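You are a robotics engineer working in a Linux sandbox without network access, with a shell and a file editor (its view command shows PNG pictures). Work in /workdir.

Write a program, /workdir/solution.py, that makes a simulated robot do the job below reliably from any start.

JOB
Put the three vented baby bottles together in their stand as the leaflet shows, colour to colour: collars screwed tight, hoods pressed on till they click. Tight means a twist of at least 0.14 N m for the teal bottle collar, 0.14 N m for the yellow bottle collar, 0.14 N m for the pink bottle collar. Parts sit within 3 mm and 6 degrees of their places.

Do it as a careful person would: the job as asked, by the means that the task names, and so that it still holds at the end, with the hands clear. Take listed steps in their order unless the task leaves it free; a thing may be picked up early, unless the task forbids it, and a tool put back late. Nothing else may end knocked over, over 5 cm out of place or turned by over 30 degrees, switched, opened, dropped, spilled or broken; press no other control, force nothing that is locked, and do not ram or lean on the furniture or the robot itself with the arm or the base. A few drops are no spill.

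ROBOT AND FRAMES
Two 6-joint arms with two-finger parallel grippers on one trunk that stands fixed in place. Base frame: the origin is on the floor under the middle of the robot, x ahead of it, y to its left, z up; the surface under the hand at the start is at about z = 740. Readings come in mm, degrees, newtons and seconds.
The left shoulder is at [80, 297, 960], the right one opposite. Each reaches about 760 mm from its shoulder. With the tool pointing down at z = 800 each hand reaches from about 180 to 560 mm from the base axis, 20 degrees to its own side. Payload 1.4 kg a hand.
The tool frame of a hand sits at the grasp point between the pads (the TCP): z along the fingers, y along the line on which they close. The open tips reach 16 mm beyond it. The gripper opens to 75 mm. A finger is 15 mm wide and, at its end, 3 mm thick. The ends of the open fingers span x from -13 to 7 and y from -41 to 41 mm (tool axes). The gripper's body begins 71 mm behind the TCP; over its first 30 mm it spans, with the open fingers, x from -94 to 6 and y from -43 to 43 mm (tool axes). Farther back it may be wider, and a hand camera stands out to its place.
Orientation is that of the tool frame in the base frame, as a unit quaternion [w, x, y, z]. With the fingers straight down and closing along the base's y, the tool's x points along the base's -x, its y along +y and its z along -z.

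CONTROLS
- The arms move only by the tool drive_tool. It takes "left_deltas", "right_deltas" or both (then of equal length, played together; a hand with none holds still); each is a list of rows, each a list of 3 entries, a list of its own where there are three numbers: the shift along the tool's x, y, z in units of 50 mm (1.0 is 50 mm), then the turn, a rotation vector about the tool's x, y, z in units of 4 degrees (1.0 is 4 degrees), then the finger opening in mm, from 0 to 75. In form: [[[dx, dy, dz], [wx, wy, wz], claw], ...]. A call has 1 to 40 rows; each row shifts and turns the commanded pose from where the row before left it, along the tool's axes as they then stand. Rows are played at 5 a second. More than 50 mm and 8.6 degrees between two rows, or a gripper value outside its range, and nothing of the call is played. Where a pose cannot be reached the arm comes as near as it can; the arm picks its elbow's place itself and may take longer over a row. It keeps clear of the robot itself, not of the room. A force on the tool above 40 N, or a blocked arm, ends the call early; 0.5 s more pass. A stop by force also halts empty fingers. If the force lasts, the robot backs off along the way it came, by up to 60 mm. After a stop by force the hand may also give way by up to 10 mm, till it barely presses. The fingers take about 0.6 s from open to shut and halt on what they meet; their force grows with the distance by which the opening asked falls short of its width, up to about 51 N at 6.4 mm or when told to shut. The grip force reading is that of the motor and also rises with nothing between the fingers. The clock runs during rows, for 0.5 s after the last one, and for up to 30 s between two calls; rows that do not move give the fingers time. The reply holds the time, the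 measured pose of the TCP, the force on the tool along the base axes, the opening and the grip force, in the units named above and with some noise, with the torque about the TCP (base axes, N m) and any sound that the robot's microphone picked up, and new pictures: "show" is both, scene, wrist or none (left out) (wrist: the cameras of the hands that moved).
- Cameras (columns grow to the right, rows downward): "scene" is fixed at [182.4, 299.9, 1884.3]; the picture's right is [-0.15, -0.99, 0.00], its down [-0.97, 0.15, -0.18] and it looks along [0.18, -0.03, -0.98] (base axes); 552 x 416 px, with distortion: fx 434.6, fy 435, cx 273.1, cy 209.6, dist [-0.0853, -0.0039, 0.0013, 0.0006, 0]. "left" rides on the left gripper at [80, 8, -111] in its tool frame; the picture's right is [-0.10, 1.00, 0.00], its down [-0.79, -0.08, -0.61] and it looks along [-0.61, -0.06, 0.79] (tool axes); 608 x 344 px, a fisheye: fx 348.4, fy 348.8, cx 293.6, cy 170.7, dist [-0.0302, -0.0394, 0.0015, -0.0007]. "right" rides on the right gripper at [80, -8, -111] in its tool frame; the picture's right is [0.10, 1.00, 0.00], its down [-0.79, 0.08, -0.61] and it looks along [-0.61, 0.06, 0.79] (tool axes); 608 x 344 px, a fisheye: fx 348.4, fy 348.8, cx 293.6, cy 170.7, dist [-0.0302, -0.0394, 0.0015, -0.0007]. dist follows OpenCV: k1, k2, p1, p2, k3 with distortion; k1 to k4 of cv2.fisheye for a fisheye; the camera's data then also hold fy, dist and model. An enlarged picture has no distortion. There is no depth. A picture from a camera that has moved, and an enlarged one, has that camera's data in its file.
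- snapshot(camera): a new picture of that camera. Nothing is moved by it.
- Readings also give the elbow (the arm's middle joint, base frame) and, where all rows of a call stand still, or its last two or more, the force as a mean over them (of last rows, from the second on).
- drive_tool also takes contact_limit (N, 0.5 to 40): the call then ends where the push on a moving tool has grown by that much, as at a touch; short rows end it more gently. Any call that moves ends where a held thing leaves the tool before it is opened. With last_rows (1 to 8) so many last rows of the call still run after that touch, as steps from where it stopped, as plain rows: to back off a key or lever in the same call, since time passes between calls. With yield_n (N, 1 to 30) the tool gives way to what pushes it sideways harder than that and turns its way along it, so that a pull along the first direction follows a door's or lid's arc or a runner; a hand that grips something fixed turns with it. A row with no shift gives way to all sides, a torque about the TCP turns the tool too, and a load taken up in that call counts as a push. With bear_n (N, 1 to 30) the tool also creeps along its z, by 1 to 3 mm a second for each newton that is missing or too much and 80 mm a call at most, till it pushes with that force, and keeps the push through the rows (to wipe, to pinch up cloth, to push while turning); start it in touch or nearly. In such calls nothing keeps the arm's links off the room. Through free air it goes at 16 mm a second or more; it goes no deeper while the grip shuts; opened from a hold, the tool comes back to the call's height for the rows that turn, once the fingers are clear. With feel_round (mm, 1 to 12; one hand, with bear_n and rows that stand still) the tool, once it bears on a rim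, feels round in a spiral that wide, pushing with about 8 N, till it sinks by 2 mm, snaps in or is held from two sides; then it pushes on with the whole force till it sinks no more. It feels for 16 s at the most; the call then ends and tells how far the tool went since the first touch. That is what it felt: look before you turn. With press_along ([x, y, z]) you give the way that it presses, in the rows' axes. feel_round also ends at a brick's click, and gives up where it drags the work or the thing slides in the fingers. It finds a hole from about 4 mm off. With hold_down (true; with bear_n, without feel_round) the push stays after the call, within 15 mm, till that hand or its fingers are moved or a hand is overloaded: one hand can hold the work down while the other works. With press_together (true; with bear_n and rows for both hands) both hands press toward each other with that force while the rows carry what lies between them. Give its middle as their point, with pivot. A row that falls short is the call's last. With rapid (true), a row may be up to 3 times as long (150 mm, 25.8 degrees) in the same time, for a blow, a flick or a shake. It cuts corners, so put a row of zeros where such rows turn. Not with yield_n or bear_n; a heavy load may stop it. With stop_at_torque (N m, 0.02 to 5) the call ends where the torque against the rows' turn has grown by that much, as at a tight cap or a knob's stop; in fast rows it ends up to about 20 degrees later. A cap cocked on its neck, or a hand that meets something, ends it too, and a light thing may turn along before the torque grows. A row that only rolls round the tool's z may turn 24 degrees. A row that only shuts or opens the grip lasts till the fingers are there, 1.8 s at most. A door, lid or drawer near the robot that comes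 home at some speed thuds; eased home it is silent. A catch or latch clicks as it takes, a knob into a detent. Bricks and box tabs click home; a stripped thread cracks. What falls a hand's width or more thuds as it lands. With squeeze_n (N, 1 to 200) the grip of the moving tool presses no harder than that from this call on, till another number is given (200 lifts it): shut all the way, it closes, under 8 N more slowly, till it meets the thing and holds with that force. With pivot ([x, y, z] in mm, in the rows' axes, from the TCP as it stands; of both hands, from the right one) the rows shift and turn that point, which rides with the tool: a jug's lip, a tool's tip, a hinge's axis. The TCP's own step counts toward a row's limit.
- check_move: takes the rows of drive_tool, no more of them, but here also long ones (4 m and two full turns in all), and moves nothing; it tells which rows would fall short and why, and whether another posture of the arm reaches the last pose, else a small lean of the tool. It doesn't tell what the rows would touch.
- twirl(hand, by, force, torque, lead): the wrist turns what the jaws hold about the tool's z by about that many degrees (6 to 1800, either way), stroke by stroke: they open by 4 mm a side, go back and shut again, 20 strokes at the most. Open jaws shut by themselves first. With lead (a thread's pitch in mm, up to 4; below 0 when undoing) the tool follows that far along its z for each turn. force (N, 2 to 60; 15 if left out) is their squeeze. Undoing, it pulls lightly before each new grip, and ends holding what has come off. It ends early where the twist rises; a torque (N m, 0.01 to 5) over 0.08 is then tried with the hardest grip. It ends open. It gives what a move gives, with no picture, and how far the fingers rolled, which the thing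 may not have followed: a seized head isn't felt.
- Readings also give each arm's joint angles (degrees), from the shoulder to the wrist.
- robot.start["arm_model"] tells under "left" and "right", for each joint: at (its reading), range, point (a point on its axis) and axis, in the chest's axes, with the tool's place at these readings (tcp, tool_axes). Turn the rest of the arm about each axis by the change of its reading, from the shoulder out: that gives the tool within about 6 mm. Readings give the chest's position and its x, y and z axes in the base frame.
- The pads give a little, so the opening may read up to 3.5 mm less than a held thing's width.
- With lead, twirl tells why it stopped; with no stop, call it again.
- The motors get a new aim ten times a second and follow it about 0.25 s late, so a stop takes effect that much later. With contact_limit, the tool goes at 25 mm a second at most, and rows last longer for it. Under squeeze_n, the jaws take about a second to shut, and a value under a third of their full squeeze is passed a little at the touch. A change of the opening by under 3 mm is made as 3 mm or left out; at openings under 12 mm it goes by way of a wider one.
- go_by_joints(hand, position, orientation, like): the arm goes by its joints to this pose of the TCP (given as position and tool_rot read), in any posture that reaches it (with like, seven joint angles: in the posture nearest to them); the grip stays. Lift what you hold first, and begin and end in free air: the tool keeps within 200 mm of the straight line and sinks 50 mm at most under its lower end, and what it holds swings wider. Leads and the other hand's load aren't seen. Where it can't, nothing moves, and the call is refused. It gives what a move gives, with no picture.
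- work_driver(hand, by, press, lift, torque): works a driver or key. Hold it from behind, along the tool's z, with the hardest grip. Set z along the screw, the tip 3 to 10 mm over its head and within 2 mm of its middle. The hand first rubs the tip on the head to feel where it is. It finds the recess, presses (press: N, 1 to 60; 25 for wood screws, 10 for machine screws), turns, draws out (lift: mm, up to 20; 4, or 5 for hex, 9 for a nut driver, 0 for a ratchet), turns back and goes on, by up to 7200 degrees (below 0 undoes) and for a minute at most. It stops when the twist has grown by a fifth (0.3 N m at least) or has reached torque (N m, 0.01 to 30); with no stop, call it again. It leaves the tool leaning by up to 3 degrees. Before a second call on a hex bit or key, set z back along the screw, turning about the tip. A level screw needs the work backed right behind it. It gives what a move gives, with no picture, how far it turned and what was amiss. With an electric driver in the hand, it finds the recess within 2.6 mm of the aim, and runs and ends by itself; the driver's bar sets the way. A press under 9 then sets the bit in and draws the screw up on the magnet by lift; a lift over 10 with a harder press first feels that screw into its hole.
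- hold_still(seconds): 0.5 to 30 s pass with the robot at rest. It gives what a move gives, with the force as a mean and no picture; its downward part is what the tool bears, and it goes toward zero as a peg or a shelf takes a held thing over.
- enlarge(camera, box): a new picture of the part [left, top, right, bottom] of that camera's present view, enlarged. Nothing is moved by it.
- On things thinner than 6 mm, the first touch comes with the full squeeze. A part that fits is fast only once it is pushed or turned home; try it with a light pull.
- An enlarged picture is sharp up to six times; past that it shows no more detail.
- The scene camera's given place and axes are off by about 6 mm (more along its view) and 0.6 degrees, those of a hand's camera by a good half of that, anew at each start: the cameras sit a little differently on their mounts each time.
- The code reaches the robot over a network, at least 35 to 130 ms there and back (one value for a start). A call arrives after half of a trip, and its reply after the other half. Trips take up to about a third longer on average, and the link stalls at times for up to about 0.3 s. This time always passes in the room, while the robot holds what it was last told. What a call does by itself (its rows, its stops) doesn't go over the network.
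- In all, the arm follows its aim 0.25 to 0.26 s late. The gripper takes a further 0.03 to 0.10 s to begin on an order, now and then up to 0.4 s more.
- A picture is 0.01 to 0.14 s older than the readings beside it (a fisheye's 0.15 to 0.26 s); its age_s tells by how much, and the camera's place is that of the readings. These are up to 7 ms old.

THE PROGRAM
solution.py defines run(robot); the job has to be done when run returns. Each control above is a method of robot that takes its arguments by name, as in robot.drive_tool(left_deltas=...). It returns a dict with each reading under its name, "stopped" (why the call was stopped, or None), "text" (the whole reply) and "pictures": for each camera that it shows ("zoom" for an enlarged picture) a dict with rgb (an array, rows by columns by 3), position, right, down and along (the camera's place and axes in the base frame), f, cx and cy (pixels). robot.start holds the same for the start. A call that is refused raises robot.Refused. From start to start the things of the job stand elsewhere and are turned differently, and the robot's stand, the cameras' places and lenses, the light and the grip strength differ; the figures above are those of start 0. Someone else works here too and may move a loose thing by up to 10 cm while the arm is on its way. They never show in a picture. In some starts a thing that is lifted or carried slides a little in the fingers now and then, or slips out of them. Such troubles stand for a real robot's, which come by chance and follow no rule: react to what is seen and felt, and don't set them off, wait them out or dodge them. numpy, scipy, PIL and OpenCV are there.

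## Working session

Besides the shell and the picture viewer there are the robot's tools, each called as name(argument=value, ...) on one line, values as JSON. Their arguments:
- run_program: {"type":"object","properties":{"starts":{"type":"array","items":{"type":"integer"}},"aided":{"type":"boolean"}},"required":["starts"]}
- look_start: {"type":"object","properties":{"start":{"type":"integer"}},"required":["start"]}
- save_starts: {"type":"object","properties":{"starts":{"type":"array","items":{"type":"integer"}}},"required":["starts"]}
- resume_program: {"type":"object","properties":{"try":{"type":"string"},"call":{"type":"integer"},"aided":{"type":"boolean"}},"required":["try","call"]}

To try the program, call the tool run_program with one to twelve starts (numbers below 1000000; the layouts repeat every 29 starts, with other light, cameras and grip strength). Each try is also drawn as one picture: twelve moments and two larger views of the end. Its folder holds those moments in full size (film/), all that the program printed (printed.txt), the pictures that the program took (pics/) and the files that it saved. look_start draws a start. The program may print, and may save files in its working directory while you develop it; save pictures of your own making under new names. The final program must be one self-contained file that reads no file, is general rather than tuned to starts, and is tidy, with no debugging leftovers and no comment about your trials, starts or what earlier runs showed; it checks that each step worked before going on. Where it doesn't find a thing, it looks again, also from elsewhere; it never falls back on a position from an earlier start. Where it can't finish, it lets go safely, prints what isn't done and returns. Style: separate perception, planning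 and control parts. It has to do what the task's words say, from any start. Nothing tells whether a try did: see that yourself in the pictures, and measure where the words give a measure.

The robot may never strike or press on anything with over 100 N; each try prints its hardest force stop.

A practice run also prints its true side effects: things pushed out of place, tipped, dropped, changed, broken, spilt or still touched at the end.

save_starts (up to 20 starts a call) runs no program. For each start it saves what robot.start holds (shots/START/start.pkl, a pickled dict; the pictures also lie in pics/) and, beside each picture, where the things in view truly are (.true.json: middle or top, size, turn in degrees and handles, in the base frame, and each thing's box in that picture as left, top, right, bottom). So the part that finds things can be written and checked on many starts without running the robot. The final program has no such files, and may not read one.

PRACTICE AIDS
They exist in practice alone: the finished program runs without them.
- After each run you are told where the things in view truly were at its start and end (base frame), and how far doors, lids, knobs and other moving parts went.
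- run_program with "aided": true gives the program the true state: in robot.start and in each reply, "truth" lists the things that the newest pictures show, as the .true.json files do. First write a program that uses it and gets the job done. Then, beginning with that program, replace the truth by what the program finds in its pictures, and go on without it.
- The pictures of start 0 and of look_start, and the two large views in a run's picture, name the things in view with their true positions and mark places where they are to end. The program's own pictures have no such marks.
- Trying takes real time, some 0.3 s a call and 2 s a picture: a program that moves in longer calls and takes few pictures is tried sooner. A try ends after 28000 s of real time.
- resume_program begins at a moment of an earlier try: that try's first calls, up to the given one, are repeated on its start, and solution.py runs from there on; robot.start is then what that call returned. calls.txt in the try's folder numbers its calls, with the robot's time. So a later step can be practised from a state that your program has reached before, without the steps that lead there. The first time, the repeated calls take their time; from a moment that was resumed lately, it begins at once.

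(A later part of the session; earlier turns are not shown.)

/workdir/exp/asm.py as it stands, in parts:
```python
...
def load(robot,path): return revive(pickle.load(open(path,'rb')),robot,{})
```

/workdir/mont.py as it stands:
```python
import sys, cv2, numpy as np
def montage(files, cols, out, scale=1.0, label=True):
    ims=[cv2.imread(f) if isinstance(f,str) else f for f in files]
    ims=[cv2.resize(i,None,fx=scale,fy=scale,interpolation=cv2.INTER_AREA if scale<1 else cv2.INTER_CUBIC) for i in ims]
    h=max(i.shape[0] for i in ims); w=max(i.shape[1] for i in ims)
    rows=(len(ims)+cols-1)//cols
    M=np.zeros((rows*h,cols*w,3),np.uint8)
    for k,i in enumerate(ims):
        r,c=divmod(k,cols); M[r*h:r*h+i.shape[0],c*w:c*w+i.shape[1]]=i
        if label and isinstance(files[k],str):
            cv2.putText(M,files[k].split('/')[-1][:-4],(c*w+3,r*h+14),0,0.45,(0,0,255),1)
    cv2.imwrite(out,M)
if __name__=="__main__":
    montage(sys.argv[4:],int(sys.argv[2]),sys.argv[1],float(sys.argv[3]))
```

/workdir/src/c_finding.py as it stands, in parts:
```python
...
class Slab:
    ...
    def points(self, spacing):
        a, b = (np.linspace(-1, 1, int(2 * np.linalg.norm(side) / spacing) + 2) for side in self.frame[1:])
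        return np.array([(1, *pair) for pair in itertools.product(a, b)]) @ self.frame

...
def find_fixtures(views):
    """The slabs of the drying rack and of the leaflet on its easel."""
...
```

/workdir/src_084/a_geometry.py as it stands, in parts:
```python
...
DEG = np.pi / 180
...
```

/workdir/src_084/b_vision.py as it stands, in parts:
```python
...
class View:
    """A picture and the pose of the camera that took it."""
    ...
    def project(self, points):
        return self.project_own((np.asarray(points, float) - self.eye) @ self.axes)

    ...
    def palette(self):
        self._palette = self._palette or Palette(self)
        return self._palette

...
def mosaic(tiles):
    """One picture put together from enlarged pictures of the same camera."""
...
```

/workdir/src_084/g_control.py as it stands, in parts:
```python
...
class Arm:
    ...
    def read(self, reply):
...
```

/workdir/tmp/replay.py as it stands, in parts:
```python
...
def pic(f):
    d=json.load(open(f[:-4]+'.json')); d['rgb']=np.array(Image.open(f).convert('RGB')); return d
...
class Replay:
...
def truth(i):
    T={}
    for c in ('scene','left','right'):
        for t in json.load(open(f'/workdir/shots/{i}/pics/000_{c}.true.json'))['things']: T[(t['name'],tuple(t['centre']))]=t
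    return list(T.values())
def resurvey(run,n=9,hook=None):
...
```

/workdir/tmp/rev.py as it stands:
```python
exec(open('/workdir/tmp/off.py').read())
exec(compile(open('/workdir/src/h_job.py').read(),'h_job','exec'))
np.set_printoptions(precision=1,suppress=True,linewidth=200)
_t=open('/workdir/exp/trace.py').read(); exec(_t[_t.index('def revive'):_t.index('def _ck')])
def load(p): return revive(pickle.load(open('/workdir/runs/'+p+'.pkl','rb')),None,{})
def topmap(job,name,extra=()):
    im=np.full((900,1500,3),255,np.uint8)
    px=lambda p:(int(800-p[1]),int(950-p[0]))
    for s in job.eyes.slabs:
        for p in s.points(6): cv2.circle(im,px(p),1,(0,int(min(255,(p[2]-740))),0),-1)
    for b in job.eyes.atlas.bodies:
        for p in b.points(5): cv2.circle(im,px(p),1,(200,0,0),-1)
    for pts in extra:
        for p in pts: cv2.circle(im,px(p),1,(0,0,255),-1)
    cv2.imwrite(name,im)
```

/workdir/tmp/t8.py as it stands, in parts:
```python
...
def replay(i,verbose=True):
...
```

View /workdir/tmp/m.png

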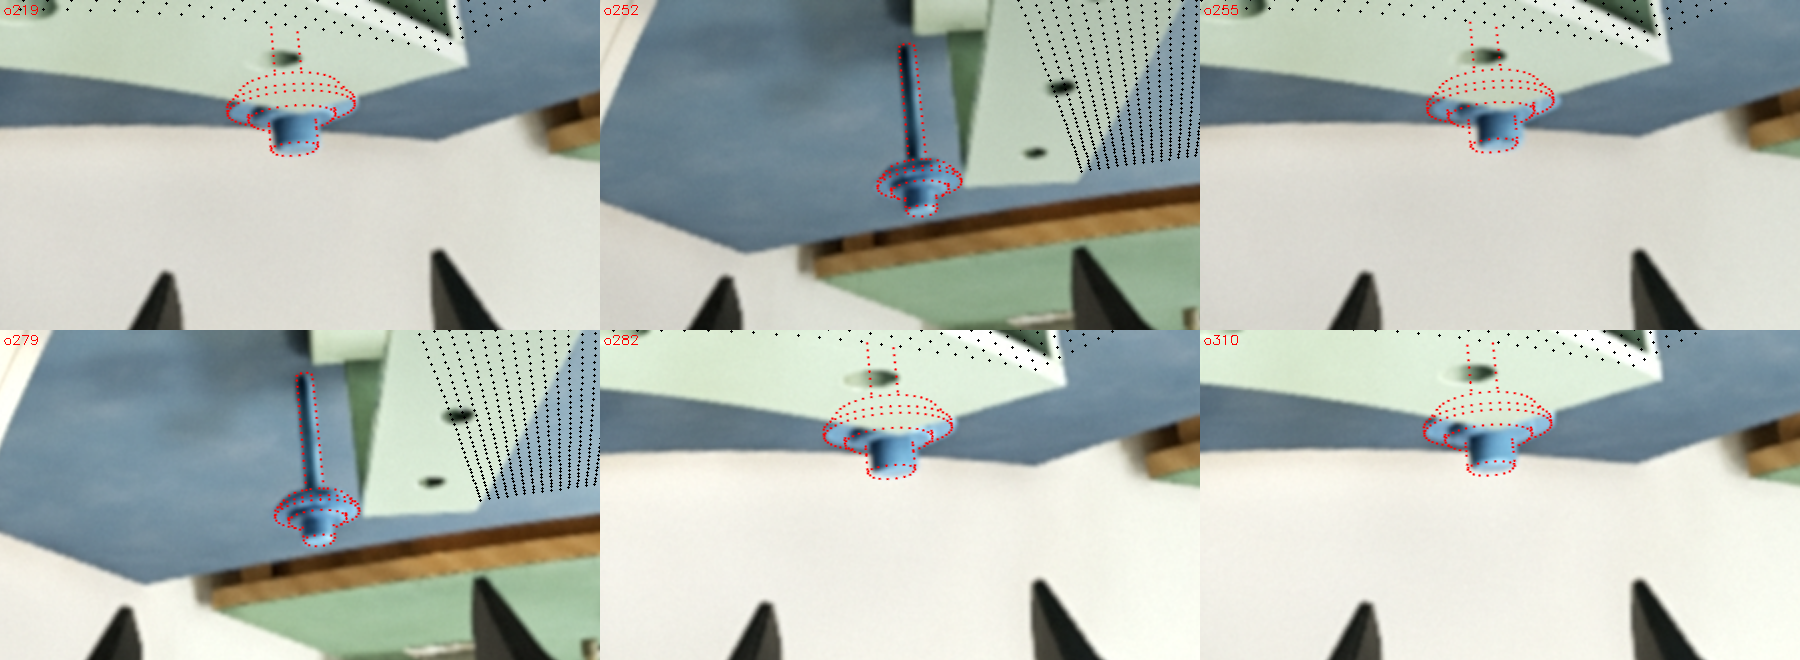

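```bash
cd /workdir; grep -n "def find_fixtures" -B45 -A45 src/c_finding.py; grep -n "find_fixtures" -B22 -A22 src/h_job.py; sed -n 143,220p src/c_finding.py
```

```text
164-                                   for view, p in zip(self.views, pixels)]
165-        if (height, name) not in self.layers:
166-            self.layers[height, name] = sum(shown * (np.float32(1) if name is None else sample(maps[name], p))
167-                                            for maps, (p, shown) in zip(self.maps, self.layers[height]))
168-        return self.layers[height, name]
169-
170-    def grid(self, radius):
171-        steps = np.arange(-int(radius / self.CELL), int(radius / self.CELL) + 1) * self.CELL
172-        return np.stack(np.meshgrid(steps, steps, indexing="ij"), -1)
173-
174-    def overlap(self, height, name, stencil):
175-        return cv2.filter2D(self.layer(height, name), -1, stencil.astype(np.float32), borderType=cv2.BORDER_CONSTANT)
176-
177-    def likeness(self, body):
178-        """How much each cell looks as if this body, given with its middle over the origin, stood there."""
179-        grid = self.grid(np.hypot(body.shape.radius, np.hypot(*body.axis[:2]) * body.shape.height / 2) + 10)
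180-        merit, shown, cells = 0, 0, 1e-9
181-        for height in range(8, 108, 10):
182-            inside = body.shape.contains((np.dstack([grid, np.full(grid.shape[:2], TABLE + height)]) - body.foot)
183-                                         @ body.axes()).astype(np.uint8)
184-            if inside.any():
185-                halo = cv2.dilate(inside, np.ones((7, 7))) - cv2.dilate(inside, np.ones((3, 3)))
186-                merit += self.overlap(height, material(body), inside - 0.6 * halo * (inside.sum() / halo.sum()))
187-                shown += self.overlap(height, None, inside)
188-                cells += inside.sum()
189-        return merit / np.maximum(shown, 0.7 * cells)
190-
191-    def fixture(self, expected, ruled_out=(), near=None):
192-        """The best place and yaw for patches (height, material, x, y, half depth, half width), and its merit."""
193-        half_width = max(patch[5] for patch in expected)
194-        grid, room, best = self.grid(half_width + 45), self.cells[..., 1] > WALL + half_width, (0, None, None)
195-        if near is not None:
196-            room &= np.linalg.norm(self.cells - near, axis=-1) < 50
197-
198-        def share(yaw, height, name, x, y, *half):
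199-            stencil = (np.abs(grid @ rot_z(yaw)[:2, :2] - (x, y)) < half).all(-1)
200-            return self.overlap(height, name, stencil) / (self.overlap(height, None, stencil) + 0.2 * stencil.sum())
201-
202-        for yaw in np.arange(-40, 40.1, 2.5) * DEG:
203-            merit = np.prod([room] + [share(yaw, *patch) for patch in expected]
204-                            + [1 - 0.4 * share(yaw, *patch) for patch in ruled_out], axis=0)
205-            best = max(best, (merit.max(), self.cells.reshape(-1, 2)[merit.argmax()], yaw), key=lambda found: found[0])
206-        return best
207-
208-
209:def find_fixtures(views):
210-    """The slabs of the drying rack and of the leaflet on its easel."""
211-    plan = Plan(views)
212-    rack = plan.fixture([(RACK_HEIGHT, "green", 0, 0, 25, 89), (3, "green", 0, 0, 39, 90)])
213-    face = [(0, "paper", 14, 0, 14, 205), (0, "table", -10, 0, 10, 205), (120, "paper", 66, 0, 20, 205)]
214-    ends = [patch for s in (-1, 1) for patch in ((0, "table", 16, s * 198, 14, 12), (40, "table", 30, s * 198, 14, 12),
215-                                                 (0, "paper", 8, s * 230, 8, 15))]
216-    leaflet = plan.fixture(face, ends, near=plan.fixture(face)[1])
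217-    return [[slab.placed(*found[1:]) for slab in slabs] if found[0] > 0.05 else []
218-            for slabs, found in ((RACK, rack), (LEAFLET, leaflet))]
219-
220-
221-def confirm(view, guess, others, lengthwise=0, upward=0.5):
222-    """Fits a guessed part to the view; returns how well its whole outline is borne out, and the part.
223-
224-    lengthwise is how much farther a lying part may be off along its axis than across it; upward, how far in height.
225-    """
226-    edges = Edges.of(view, guess, others)
227-    if edges.outline.sum() < 14:
228-        return 0, guess
229-    along, across = (np.arange(-leeway, leeway + 0.1, min(1.5, 1.5 * view.pixel_size(guess.foot)))
230-                     for leeway in (6 + lengthwise * np.hypot(*guess.axis[:2]), 6))
231-    shifts = np.array(list(itertools.product(along, across, [0]))) @ rot_z(-np.arctan2(guess.axis[1], guess.axis[0]))
232-    moves = view.project(guess.middle() + shifts) - view.project(guess.middle())
233-    guess = guess.moved(guess.foot + shifts[edges.evidence(view, edges.pixels + moves[:, None]).argmax()])
234-    fit = Fit(view, guess, others, (4, 4, upward), sway_of(guess))
235-    return fit.quality * min(1, 0.25 + fit.shown), fit.body
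236-
237-
238-def seek(view, guess, others, turns, shifts, spread, pivot, squash=np.eye(3)):
239-    """The best fit of a part that may be off its guess by one of the turns (about its pivot) and one of the shifts."""
240-    def fitted(body):
241-        return Fit(view, body, others, spread, 4 * DEG, pivot=pivot, squash=squash)
242-
243-    best, guesses = fitted(guess), []
244-    if best.quality < 0.75:
245-        for vector in turns:
246-            axis = turn(vector) @ guess.axis
247-            turned = guess.moved(guess.at(pivot) - pivot * axis, axis)
248-            edges = Edges.of(view, turned, others, 8, squash=squash)
249-            if len(edges) >= 10:
250-                merits = edges.evidence(view, view.project(edges.points + shifts[:, None]))
251-                guesses.append((merits.max(), turned.moved(turned.foot + shifts[merits.argmax()])))
252-    for _, body in sorted(guesses, key=lambda pair: -pair[0])[:4]:
253-        best = max(best, fitted(body), key=lambda fit: fit.quality + 0.1 * (fit is best))
254-    return best
390-        self.survey()
391-        rounds, setbacks = collections.Counter(), 0
392-        while self.undone():
393-            step = self.undone()[0][0]
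394-            rounds[step] += 1
395-            if rounds[step] > self.PATIENCE:
396-                raise Setback(f"the {step}s take too many tries")
397-            to_do, self.eyes.thorough = self.undone(), setbacks in self.THOROUGH_AFTER
398-            try:
399-                self.advance(step)
400-            except Setback as setback:
401-                print(f"Trying again: {setback}.")
402-                setbacks += 1
403-                self.hands.recover()
404-            if len(self.undone()) < len(to_do):
405-                setbacks = 0
406-                self.planner.failed_grips.clear()
407-
408-    def survey(self):
409-        for arm in self.rig.arms.values():
410-            arm.travel(np.linspace(arm.q, PARKED[arm.side], 9))
411-        views = [self.eyes.look(survey=True)]
412:        self.eyes.slabs = sum(find_fixtures(views), [])
413-        for arm in self.rig.arms.values():
414-            for q in LOOKOUTS[arm.side]:
415-                arm.travel(np.linspace(arm.q, q, 9))
416-                views.append(self.eyes.look(arm, survey=True))
417-            arm.travel(np.linspace(arm.q, PARKED[arm.side], 9))
418:        self.eyes.slabs = sum(find_fixtures(views), [])
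419-
420-    def lookouts(self):
421-        """Cameras and postures for a search: round the part last handled or the stand, then all over the table."""
422-        spots = [self.hands.last_handled] if self.hands.last_handled else []
423-        if any(part.kind == "well" for part in self.eyes.missing()):
424-            spots += [(self.hands.nearest(well), well) for well in self.eyes.known("well")[:2]]
425-        for arm, part in spots:
426-            for q in self.planner.vantages(arm, part, arm.q):
427-                yield arm, q
428-        yield None, None
429-        self.searches += 1
430-        aside = np.array([-8, 0, 0, 0, 0, 50]) * DEG * np.sin(2.0 * self.searches)
431-        for arm in self.rig.arms.values():
432-            for q in [WAITING[arm.side]] if arm.held else LOOKOUTS[arm.side] + aside:
433-                yield arm, q
434-
435-    def search(self):
436-        for arm, q in self.lookouts():
437-            if not self.eyes.missing():
438-                return
439-            if arm:
440-                self.hands.go(self.hands.use(arm.side), q)


class Plan:
    """Views redrawn as seen from above, in layers at different heights over the table."""

    CELL = 3.0
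    LOW, HIGH, BORDER = np.array([135.0, -600.0]), np.array([850.0, 800.0]), 30

    def __init__(self, views):
        self.views, self.layers = views, {}
        self.maps = [{name: image.copy() for name, image in view.palette().maps.items()} for view in views]
        steps = (np.arange(low, high, self.CELL) for low, high in zip(self.LOW, self.HIGH))
        self.cells = np.stack(np.meshgrid(*steps, indexing="ij"), -1)
        self.inner = ((self.cells > self.LOW + self.BORDER) & (self.cells < self.HIGH - self.BORDER)).all(-1)

    def layer(self, height, name=None):
        """In how many views each cell shows this material, or without a name shows at all."""
        if height not in self.layers:
            points = np.dstack([self.cells, np.full(self.cells.shape[:2], TABLE + height)])
            pixels = [view.project(points) for view in self.views]
            self.layers[height] = [(p, view.clear(p) & ((points - view.eye) @ view.axes[:, 2] > 20))
                                   for view, p in zip(self.views, pixels)]
        if (height, name) not in self.layers:
            self.layers[height, name] = sum(shown * (np.float32(1) if name is None else sample(maps[name], p))
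                                            for maps, (p, shown) in zip(self.maps, self.layers[height]))
        return self.layers[height, name]

    def grid(self, radius):
        steps = np.arange(-int(radius / self.CELL), int(radius / self.CELL) + 1) * self.CELL
        return np.stack(np.meshgrid(steps, steps, indexing="ij"), -1)

    def overlap(self, height, name, stencil):
        return cv2.filter2D(self.layer(height, name), -1, stencil.astype(np.float32), borderType=cv2.BORDER_CONSTANT)

    def likeness(self, body):
        """How much each cell looks as if this body, given with its middle over the origin, stood there."""
        grid = self.grid(np.hypot(body.shape.radius, np.hypot(*body.axis[:2]) * body.shape.height / 2) + 10)
        merit, shown, cells = 0, 0, 1e-9
        for height in range(8, 108, 10):
            inside = body.shape.contains((np.dstack([grid, np.full(grid.shape[:2], TABLE + height)]) - body.foot)
                                         @ body.axes()).astype(np.uint8)
            if inside.any():
                halo = cv2.dilate(inside, np.ones((7, 7))) - cv2.dilate(inside, np.ones((3, 3)))
                merit += self.overlap(height, material(body), inside - 0.6 * halo * (inside.sum() / halo.sum()))
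                shown += self.overlap(height, None, inside)
                cells += inside.sum()
        return merit / np.maximum(shown, 0.7 * cells)

    def fixture(self, expected, ruled_out=(), near=None):
        """The best place and yaw for patches (height, material, x, y, half depth, half width), and its merit."""
        half_width = max(patch[5] for patch in expected)
        grid, room, best = self.grid(half_width + 45), self.cells[..., 1] > WALL + half_width, (0, None, None)
        if near is not None:
            room &= np.linalg.norm(self.cells - near, axis=-1) < 50

        def share(yaw, height, name, x, y, *half):
            stencil = (np.abs(grid @ rot_z(yaw)[:2, :2] - (x, y)) < half).all(-1)
            return self.overlap(height, name, stencil) / (self.overlap(height, None, stencil) + 0.2 * stencil.sum())

        for yaw in np.arange(-40, 40.1, 2.5) * DEG:
            merit = np.prod([room] + [share(yaw, *patch) for patch in expected]
                            + [1 - 0.4 * share(yaw, *patch) for patch in ruled_out], axis=0)
            best = max(best, (merit.max(), self.cells.reshape(-1, 2)[merit.argmax()], yaw), key=lambda found: found[0])
        return best


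def find_fixtures(views):
    """The slabs of the drying rack and of the leaflet on its easel."""
    plan = Plan(views)
    rack = plan.fixture([(RACK_HEIGHT, "green", 0, 0, 25, 89), (3, "green", 0, 0, 39, 90)])
    face = [(0, "paper", 14, 0, 14, 205), (0, "table", -10, 0, 10, 205), (120, "paper", 66, 0, 20, 205)]
    ends = [patch for s in (-1, 1) for patch in ((0, "table", 16, s * 198, 14, 12), (40, "table", 30, s * 198, 14, 12),
                                                 (0, "paper", 8, s * 230, 8, 15))]
    leaflet = plan.fixture(face, ends, near=plan.fixture(face)[1])
    return [[slab.placed(*found[1:]) for slab in slabs] if found[0] > 0.05 else []
            for slabs, found in ((RACK, rack), (LEAFLET, leaflet))]
```

```bash
cd /workdir; cat > tmp/h3.py <<'E'
exec(open('/workdir/tmp/replay.py').read())
E,views,R=resurvey('084_start270280')
for name,sl in (('scene',find_fixtures(views[:1])),('all',find_fixtures(views)),('hands',find_fixtures(views[1:]))):
    print(name,[s[0].frame for s in sl if s])
for t in truth(0):
    if not any(k in t['name'] for k in ('bottle','vent','teat')): print(t)
pickle.dump((E.atlas,sum(find_fixtures(views),[]),E.merits),open('/workdir/tmp/h3.pkl','wb'))
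pickle.dump([(v.rgb,v.eye,v.axes) for v in views],open('/workdir/tmp/h3v.pkl','wb'))
ims=[]
for v in views:
    m=v.palette().maps; im=v.rgb[...,::-1].copy()
    for u in v.project(find_fixtures(views)[0][0].points(8)) if 0 else (): pass
    ims.append(np.hstack([cv2.resize(im,(456,258)),cv2.cvtColor(cv2.resize((m['rack']*255).astype(np.uint8),(456,258)),cv2.COLOR_GRAY2BGR)]))
cv2.imwrite('/workdir/tmp/m.png',np.hstack([np.vstack(ims[:5]),np.vstack(ims[5:10])]))
E
python3 tmp/h3.py
```

```text
scene [array([[525., 564., 822.],
       [ 25.,   0.,   0.],
       [  0.,  89.,   0.]]), array([[740.4, 318.4, 870. ],
       [ 71.4,   9.4, 130. ],
       [-27.4, 208.2,   0. ]])]
all [array([[531. , 519. , 822. ],
       [ 22.2, -11.5,   0. ],
       [ 41.1,  78.9,   0. ]]), array([[740.4, 315.4, 870. ],
       [ 71.4,   9.4, 130. ],
       [-27.4, 208.2,   0. ]])]
hands [array([[528. , 516. , 822. ],
       [ 21.7, -12.5,   0. ],
       [ 44.5,  77.1,   0. ]]), array([[740.4, 315.4, 870. ],
       [ 71.4,   9.4, 130. ],
       [-27.4, 208.2,   0. ]])]Traceback (most recent call last):
  File "/workdir/tmp/h3.py", line 13, in <module>
    ims.append(np.hstack([cv2.resize(im,(456,258)),cv2.cvtColor(cv2.resize((m['rack']*255).astype(np.uint8),(456,258)),cv2.COLOR_GRAY2BGR)]))
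                                                                            ~^^^^^^^^
KeyError: 'rack'
```

View /workdir/tmp/m.png

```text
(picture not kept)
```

```bash
cd /workdir; cat > tmp/h5.py <<'E'
exec(open('/workdir/tmp/replay.py').read())
print(load('047_start435/ck0153').eyes.slabs[0].frame)
E,views,R=resurvey('084_start270280'); sl=find_fixtures(views)[0]
ims=[]
for v in views:
    m=v.palette().maps; im=v.rgb[...,::-1].copy()
    for u in v.project(sl[0].points(8)):
        if np.abs(u).max()<3000: cv2.circle(im,tuple(u.astype(int)),2,(0,0,255),-1)
    ims.append(np.hstack([cv2.resize(im,(456,258)),cv2.cvtColor(cv2.resize((m['green']*255).astype(np.uint8),(456,258)),cv2.COLOR_GRAY2BGR)]))
cv2.imwrite('/workdir/tmp/m2.png',np.hstack([np.vstack(ims[:4]),np.vstack(ims[4:8])]))
E
python3 tmp/h5.py & python3 tmp/h4.py; python3 mont.py tmp/m.png 3 1 tmp/o219.png tmp/o252.png tmp/o255.png; wait; grep -n "class Palette" -A62 src/c_finding.py; grep -n "^def colour_share" -A40 src/c_finding.py
```

```text
['209_left.png', '211_left.png', '213_left.png', '215_left.png', '219_left.png', '224_left.png', '227_left.png', '229_left.png', '231_zoom.png', '232_zoom.png', '233_zoom.png', '234_zoom.png', '235_zoom.png', '236_zoom.png', '239_left.png', '241_left.png', '243_left.png', '245_left.png', '247_left.png', '250_left.png', '252_left.png', '255_left.png']
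215 [623.8 657.2 740. ] True [(0.77, 101, array([ 0.5,  0.1, -0.3])), (0.75, 101, array([ 0.4, -0. , -0.2])), (0.8, 99, array([ 0.7,  1.1, -0.3]))]
219 [623.8 657.2 740. ] True [(0.36, 110, array([-0.7,  0.8, -0.2])), (0.39, 112, array([-0.8,  0.7, -0.1])), (0.39, 112, array([ 3.8,  1.7, -0.3]))]
252 [623.9 657.3 740. ] True [(0.61, 101, array([ 0.2,  0.2, -0.2])), (0.62, 101, array([ 0.2,  0.1, -0.2])), (0.68, 99, array([ 0.5,  2. , -0.3]))]
255 [623.9 657.3 740. ] True [(0.37, 111, array([-1. ,  1.9, -0.1])), (0.38, 111, array([-0.8,  2. , -0.1])), (0.4, 114, array([ 5.3,  3.5, -0.4]))]
279 [624.  657.3 740. ] True [(0.68, 102, array([0.3, 0.1, 0. ])), (0.69, 102, array([ 0.3,  0.2, -0. ])), (0.75, 99, array([ 0.3,  1.8, -0.1]))]
282 [624.  657.3 740. ] True [(0.38, 110, array([-0.8,  0.8, -0.2])), (0.38, 110, array([-1.3,  0.5, -0.1])), (0.4, 112, array([ 0.7,  1.2, -0.4]))]
307 [624.  657.4 740. ] True [(0.71, 102, array([ 0.3,  0.4, -0.1])), (0.71, 102, array([ 0.3,  0.4, -0.1])), (0.77, 102, array([ 0.2,  1.3, -0.1]))]
310 [624.  657.4 740. ] True [(0.45, 107, array([-1.2,  0.5, -0.6])), (0.46, 109, array([-2.1,  0. , -0.3])), (0.5, 110, array([ 0.6,  1.3, -0.7]))]
[[555.  564.  822. ]
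 [ 23.5  -8.6   0. ]
 [ 30.4  83.6   0. ]]
22:class Palette:
23-    """How well each pixel of a view matches each material, with the blue table as the white balance."""
24-
25-    def __init__(self, view):
26-        logs = np.log(cv2.GaussianBlur(view.rgb.astype(np.float32), (0, 0), 0.7) + 8)
27-        chroma, light = logs[..., 0] - logs[..., 1] + 1j * (logs[..., 2] - logs[..., 1]), logs.max(2)
28-        table = (np.abs(chroma - (-0.2 + 0.13j)) < 0.16) & (light > 3.7)
29-        if table.mean() > 0.02:
30-            chroma = chroma - np.median(chroma.real[table]) - 1j * np.median(chroma.imag[table]) + (-0.2 + 0.13j)
31-        light = light - (np.median(light[table]) if table.mean() > 0.02 else 4.6)
32-        self.chroma = chroma - (0.02 - 0.07j)
33-        depth, lit = np.abs(self.chroma), ramp(light, -1.5, -1.1)
34-        self.maps = {name: self.near_hue(hue, width) * ramp(depth, 0.7 * least, 1.3 * least) * lit
35-                     for name, (hue, width, least) in HUES.items()}
36-        bluish = self.near_hue(140, 14) * lit
37-        self.maps["blue"] = bluish * ramp(depth + 0.15 * np.clip(light, -0.4, 0.7), 0.39, 0.47)
38-        self.maps["table"] = bluish * ramp(depth, 0.1, 0.18) * (1 - self.maps["blue"])
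39-        greenish = ramp((self.chroma * np.exp(130j * DEG)).real, 0.045, 0.085)
40-        self.maps["green"] = greenish * ramp(-depth, -0.3, -0.22) * ramp(light, -0.4, -0.1)
41-        self.maps["white"] = (1 - greenish) * ramp(-depth, -0.22, -0.14) * ramp(light, -0.1, 0.25)
42-        self.maps["paper"] = ramp(self.chroma.real, -0.1, -0.04) * ramp(light, -0.1, 0.25)
43-
44-    def near_hue(self, hue, width):
45-        return ramp(-np.abs(np.angle(self.chroma * np.exp(-1j * hue * DEG))), -(width + 8) * DEG, -width * DEG)
46-
47-
48-def material(body):
49-    return MATERIALS.get(body.kind, body.colour)
50-
51-
52-def resting(part, xy, tilt=0.0, yaw=0.0):
53-    """A part at rest on the table with its middle over xy and its axis tilted toward the yaw."""
54-    axis, lowest = UP * np.cos(tilt) + heading(yaw) * np.sin(tilt), part.shape.corners @ [-np.sin(tilt), np.cos(tilt)]
55-    return part.moved(np.r_[xy - axis[:2] * part.shape.height / 2, TABLE - lowest.min()], axis)
56-
57-
58-def stands(body):
59-    return abs(body.axis[2]) > 0.999 and not hangs(body)
60-
61-
62-def sway_of(body):
63-    """By how much a part may have swung or rolled."""
64-    return 0 if stands(body) else 4.5 * DEG
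65-
66-
67-def hangs(body):
68-    return body.kind == "vent" and body.axis[2] > 0.9 and body.foot[2] > TABLE + 8
69-
70-
71-def colour_share(view, body, others, image):
72-    """How much of a body, just inside its outline, is marked in an image; None if too little of it shows."""
73-    edges = Edges.of(view, body, others)
74-    pixels = edges.pixels - edges.across * max(1.5, 2 / view.pixel_size(body.middle()))
75-    pixels = pixels[edges.outline & ((edges.points - body.foot) @ body.axis < SHOULDER)]
76-    return float(sample(image, pixels).mean()) if len(pixels) >= 12 else None
77-
78-
79-def has_its_colour(view, body, others):
80-    return (colour_share(view, body, others, view.palette().maps[material(body)]) or 0) > 0.5
81-
82-
83-def miscoloured(view, body, others):
84-    """Whether a coloured part plainly has one of the other colours."""
71:def colour_share(view, body, others, image):
72-    """How much of a body, just inside its outline, is marked in an image; None if too little of it shows."""
73-    edges = Edges.of(view, body, others)
74-    pixels = edges.pixels - edges.across * max(1.5, 2 / view.pixel_size(body.middle()))
75-    pixels = pixels[edges.outline & ((edges.points - body.foot) @ body.axis < SHOULDER)]
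76-    return float(sample(image, pixels).mean()) if len(pixels) >= 12 else None
77-
78-
79-def has_its_colour(view, body, others):
80-    return (colour_share(view, body, others, view.palette().maps[material(body)]) or 0) > 0.5
81-
82-
83-def miscoloured(view, body, others):
84-    """Whether a coloured part plainly has one of the other colours."""
85-    return body.kind not in MATERIALS and any((colour_share(view, body, others, view.palette().maps[colour]) or 0) > 0.6
86-                                              for colour in besides(COLOURS, body.colour))
87-
88-
89-def blot_out(view, body, image):
90-    rings = heading(np.arange(0, 360, 20) * DEG) @ body.axes().T
91-    circles = [view.project(body.at(h) + (r + 1) * rings) for r, h in body.shape.corners]
92-    if (body.middle() - view.eye) @ view.axes[:, 2] > 40:
93-        for pair in zip(circles, circles[1:]):
94-            cv2.fillConvexPoly(image, cv2.convexHull(np.vstack(pair).round().astype(np.int32)), 0)
95-
96-
97-def band_colour(view, bottle, others):
98-    """The colour of the band round a bottle's shoulder, where the view shows it plainly."""
99-    out = heading(np.arange(0, 360, 8) * DEG) @ bottle.axes().T
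100-    band, wall, lower_wall = (bottle.at(height) + 26.3 * out for height in (76.8, 68, 60))
101-    plain = view.clear(view.project(band)) & (np.linalg.norm(view.project(band) - view.project(wall), axis=1) > 3)
102-    plain &= (unit(view.eye - band) * out).sum(1) > 0.25
103-    for screen in others:
104-        plain[plain] = ~screen.screens(band[plain], view.eye)
105-    if plain.sum() >= 5:
106-        chroma = view.palette().chroma
107-        tints = np.array([sample(np.dstack([chroma.real, chroma.imag]).astype(np.float32), view.project(points[plain]))
108-                          for points in (band, wall, lower_wall)])
109-        tint, unevenness = np.median(tints[:2] - tints[1:], axis=1) @ [1, 1j]
110-        for colour in COLOURS if abs(tint) > max(0.12, 1.5 * abs(unevenness)) else ():
111-            if abs(np.angle(tint * np.exp(-1j * HUES[colour][0] * DEG))) < 28 * DEG:
```

View /workdir/tmp/m.png

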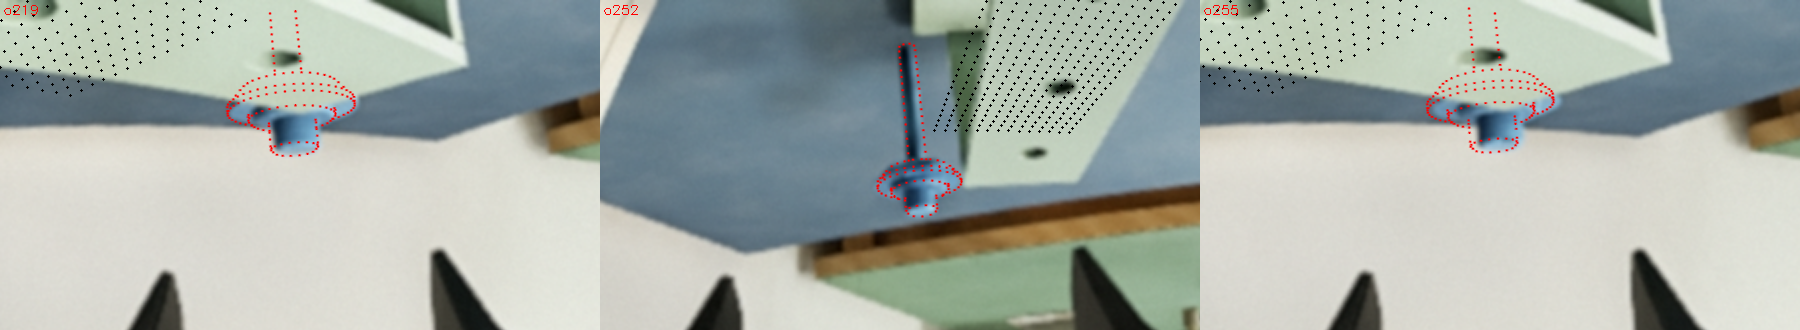

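View /workdir/tmp/m2.png

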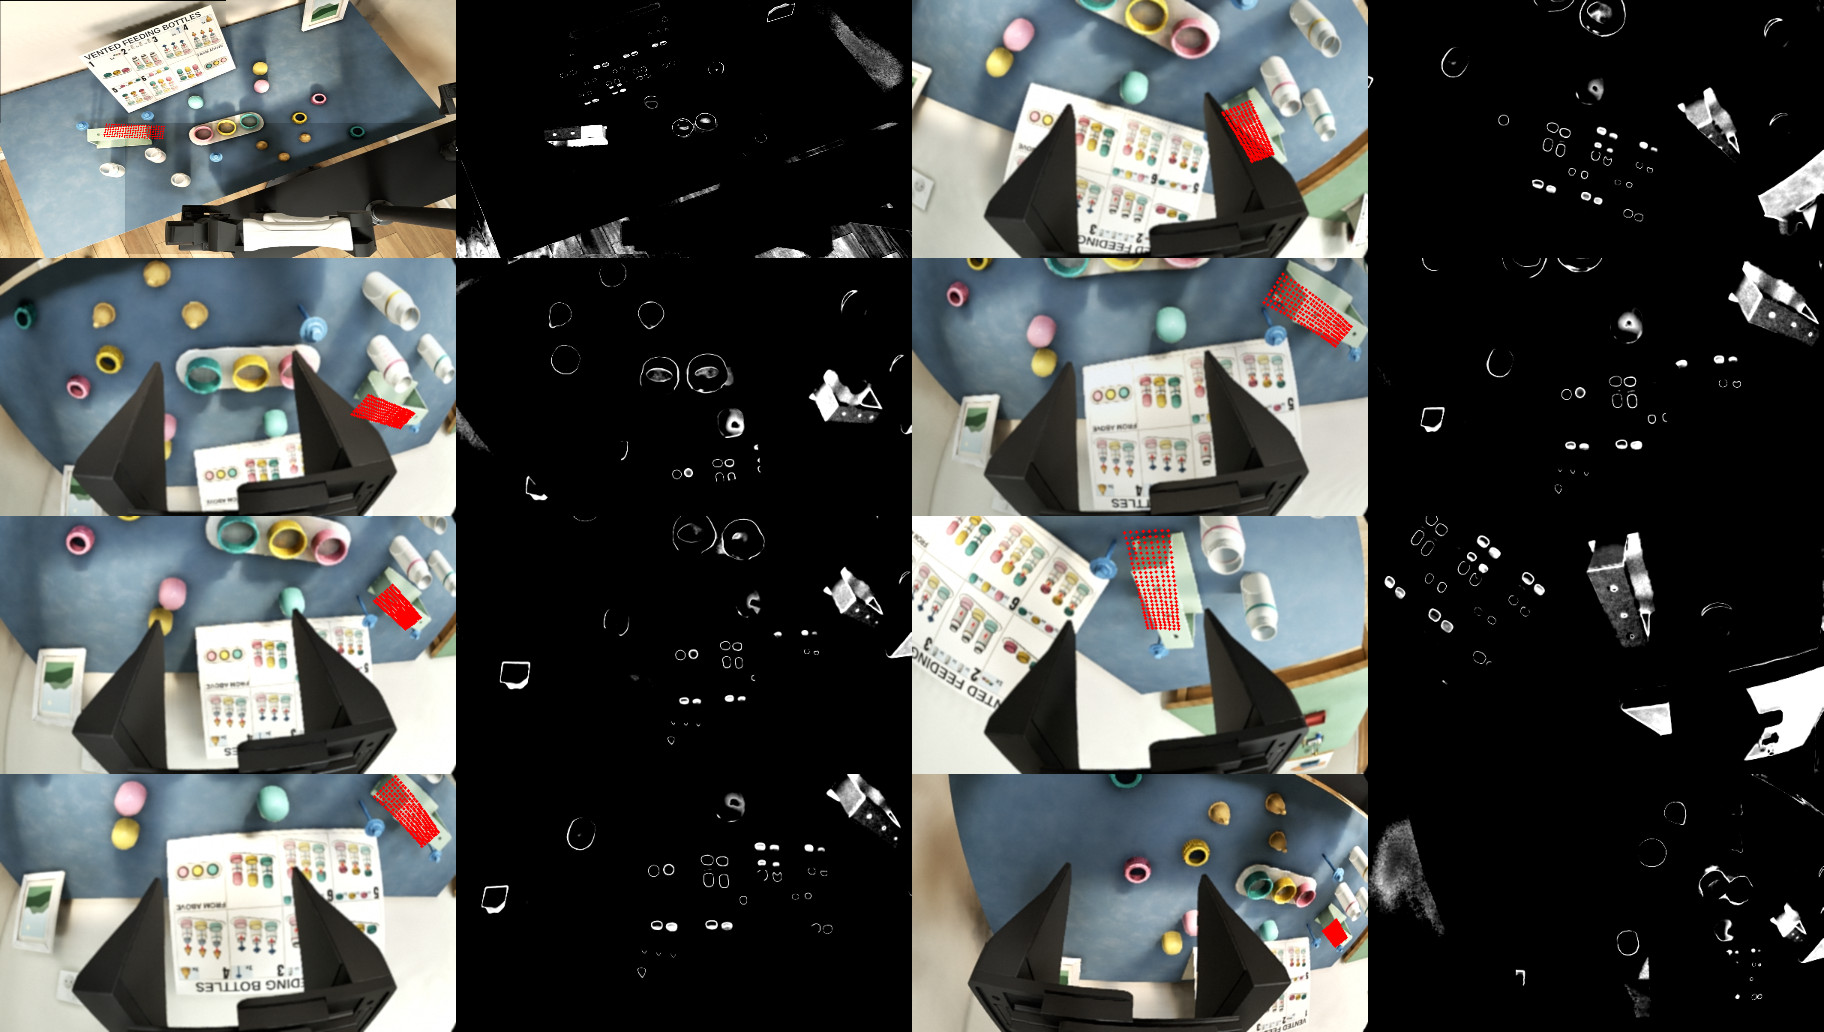

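```bash
cd /workdir; mkdir -p tmp/sv; grep -n "^class View" -A50 src/b_vision.py | head -90; python3 - <<'E'
import json
for t in json.load(open('/workdir/shots/0/pics/000_scene.true.json'))['things']: print(t['name'],t.get('centre'),t.get('size'),t.get('turn'))
E
ls -d runs/0[6-8]*start* | tr '\n' ' '; ls shots | wc -l
cat > tmp/h6.py <<'E'
exec(open('/workdir/tmp/replay.py').read())
import sys
for run in sys.argv[1:]:
    try:
        E,views,R=resurvey(run,10)
        pickle.dump(dict(files=R.files[:R.k],poses=[(v.eye,v.axes) for v in views],views=views,bodies=[(b.kind,b.colour,b.foot) for b in E.atlas.bodies]),open('/workdir/tmp/sv/%s.pkl'%run,'wb'))
    except Exception as e: print(run,e)
E
ls -d runs/084*start* runs/07[23]*start* runs/06[23]*start* | xargs -n1 basename | sort -r > tmp/list; (OMP_NUM_THREADS=1 OPENBLAS_NUM_THREADS=1 xargs -a tmp/list -n1 -P2 python3 tmp/h6.py > tmp/h6.log 2>&1 &) ; wc -l tmp/list
```

```text
6:class View:
7-    """A picture and the pose of the camera that took it."""
8-
9-    def __init__(self, picture):
10-        self.rgb = picture["rgb"]
11-        self.size = np.array(self.rgb.shape[1::-1])
12-        self.focal = np.array([picture["f"], picture.get("fy", picture["f"])])
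13-        self.centre = np.array([picture["cx"], picture["cy"]])
14-        self.lens, self.distortion = picture.get("model"), picture.get("dist")
15-        self.eye = np.array(picture["position"], float)
16-        u, _, v = np.linalg.svd(np.array([picture["right"], picture["down"], picture["along"]]).T)
17-        self.axes = u @ v
18-        self.lab = cv2.cvtColor(self.rgb.astype(np.float32) / 255, cv2.COLOR_RGB2Lab)
19-        self.hidden = np.zeros(self.rgb.shape[:2], np.float32)
20-        self._slopes = self._palette = None
21-
22-    def project(self, points):
23-        return self.project_own((np.asarray(points, float) - self.eye) @ self.axes)
24-
25-    def project_own(self, points):
26-        """Pixels of points given in the camera's own axes."""
27-        xy = points[..., :2] / np.maximum(points[..., 2:], 1e-3)
28-        r2, k = (xy ** 2).sum(-1, keepdims=True), self.distortion
29-        if self.lens == "fisheye":
30-            r = np.sqrt(r2) + 1e-9
31-            t = np.minimum(np.arctan(r), 1.25)
32-            xy = xy / r * t * (1 + t ** 2 * (k[0] + t ** 2 * (k[1] + t ** 2 * (k[2] + t ** 2 * k[3]))))
33-        elif self.lens == "radial":
34-            r2, x, y = np.minimum(r2, 1.5), xy[..., :1], xy[..., 1:]
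35-            xy = xy * (1 + r2 * (k[0] + r2 * (k[1] + r2 * k[4]))) + np.concatenate(
36-                [2 * k[2] * x * y + k[3] * (r2 + 2 * x * x), k[2] * (r2 + 2 * y * y) + 2 * k[3] * x * y], -1)
37-        return xy * self.focal + self.centre
38-
39-    def shift(self, step):
40-        self.eye, self.axes = self.eye + step[:3], turn(step[3:]) @ self.axes
41-
42-    def shows(self, pixels, margin=0):
43-        return ((pixels >= margin) & (pixels <= self.size - 1 - margin)).all(-1)
44-
45-    def clear(self, pixels, margin=0):
46-        """Whether these pixels are in the picture and not covered by the robot."""
47-        return self.shows(pixels, margin) & (sample(self.hidden, pixels) < 0.1)
48-
49-    def pixel_size(self, point):
50-        return np.linalg.norm(point - self.eye) / self.focal[0]
51-
52-    def pull(self, points, normals):
53-        """How far each point's pixel moves along its normal for 1 mm along the three axes."""
54-        moved = self.project(points[:, None] + 0.01 * np.eye(3)) - self.project(points)[:, None]
55-        return np.einsum("nij,nj->ni", moved, normals) / 0.01
56-
bottle stand [444.0, 245.0, 756.0] [255.0, 90.0, 32.0] None
teal vented bottle [423.0, 639.0, 794.0] [52.0, 52.0, 108.0] None
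vent tube [626.0, 656.0, 783.0] [38.0, 38.0, 87.0] None
latex teat [300.0, 27.0, 760.0] [38.0, 38.0, 40.0] None
yellow vented bottle [299.0, 465.0, 794.0] [52.0, 52.0, 108.0] None
vent tube [582.0, 455.0, 783.0] [38.0, 38.0, 87.0] None
latex teat [329.0, 170.0, 760.0] [38.0, 38.0, 40.0] None
pink vented bottle [424.0, 497.0, 794.0] [52.0, 52.0, 108.0] None
vent tube [335.0, 330.0, 783.0] [38.0, 38.0, 87.0] None
latex teat [255.0, 128.0, 760.0] [38.0, 38.0, 40.0] None
teal bottle collar [252.0, -136.0, 750.0] [50.0, 50.0, 20.0] None
teal teat hood [594.0, 290.0, 762.0] [51.0, 51.0, 45.0] None
yellow bottle collar [385.0, 6.0, 750.0] [50.0, 50.0, 20.0] None
yellow teat hood [650.0, 23.0, 762.0] [51.0, 51.0, 45.0] None
pink bottle collar [436.0, -94.0, 750.0] [50.0, 50.0, 20.0] None
pink teat hood [570.0, 56.0, 762.0] [51.0, 51.0, 45.0] None
runs/060_start1160 runs/060_start1199 runs/060_start1230 runs/060_start1260 runs/060_start1290 runs/060_start1321 runs/060_start1351 runs/060_start28 runs/061_start1383 runs/061_start1414 runs/061_start1444 runs/061_start1474 runs/061_start1506 runs/061_start20011 runs/061_start345678 runs/061_start777001 runs/062_start777001 runs/063_start777001 runs/064_start1199 runs/064_start1230 runs/064_start50023 runs/064_start61234 runs/064_start72345 runs/064_start777001 runs/064_start83456 runs/064_start94567 runs/065_start1199 runs/066_start1199 runs/067_start777001 runs/068_start777001 runs/069_start777001 runs/070_start777001 runs/071_start231606 runs/071_start400268 runs/071_start406292 runs/071_start526525 runs/071_start59061 runs/071_start69285 runs/071_start788629 runs/071_start89108 runs/072_start120542 runs/072_start215059 runs/072_start540223 runs/072_start551312 runs/072_start556906 runs/072_start599117 runs/072_start602172 runs/072_start61698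 runs/073_start215059 runs/073_start551312 runs/074_start215059 runs/075_start551312 runs/076_start318328 runs/076_start847113 runs/077_start318328 runs/078_start318328 runs/079_start318328 runs/080_start318328 runs/081_start318328 runs/082_start318328 runs/083_start318328 runs/084_start270280 runs/084_start279097 runs/084_start47410 runs/084_start623373 runs/084_start670585 runs/084_start711212 runs/084_start933596 runs/084_start970622 20
20 tmp/list
```

```bash
cd /workdir; cat > tmp/h7.py <<'E'
exec(open('/workdir/tmp/replay.py').read())
rows=[]
for run in ('084_start270280','084_start47410','084_start711212'):
    R=Replay(run); fs=[f for f in R.files[:20] if 'left' in f]
    vs=[View(mosaic([pic(f) for f in R.files[:9] if 'zoom' in f])),View(pic(fs[4]))]
    for v in vs:
        g=(v.palette().chroma*np.exp(130j*DEG)).real
        col=cv2.applyColorMap((np.clip((g+.04)/.16,0,1)*255).astype(np.uint8),cv2.COLORMAP_JET)
        rows.append(np.hstack([cv2.resize(v.rgb[...,::-1],(456,300)),cv2.resize(col,(456,300))]))
cv2.imwrite('/workdir/tmp/m.png',np.hstack([np.vstack(rows[::2]),np.vstack(rows[1::2])]))
E
python3 tmp/h7.py; grep -n '"green"' src/*.py
```

```text
src/c_finding.py:40:        self.maps["green"] = greenish * ramp(-depth, -0.3, -0.22) * ramp(light, -0.4, -0.1)
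src/c_finding.py:212:    rack = plan.fixture([(RACK_HEIGHT, "green", 0, 0, 25, 89), (3, "green", 0, 0, 39, 90)])
```

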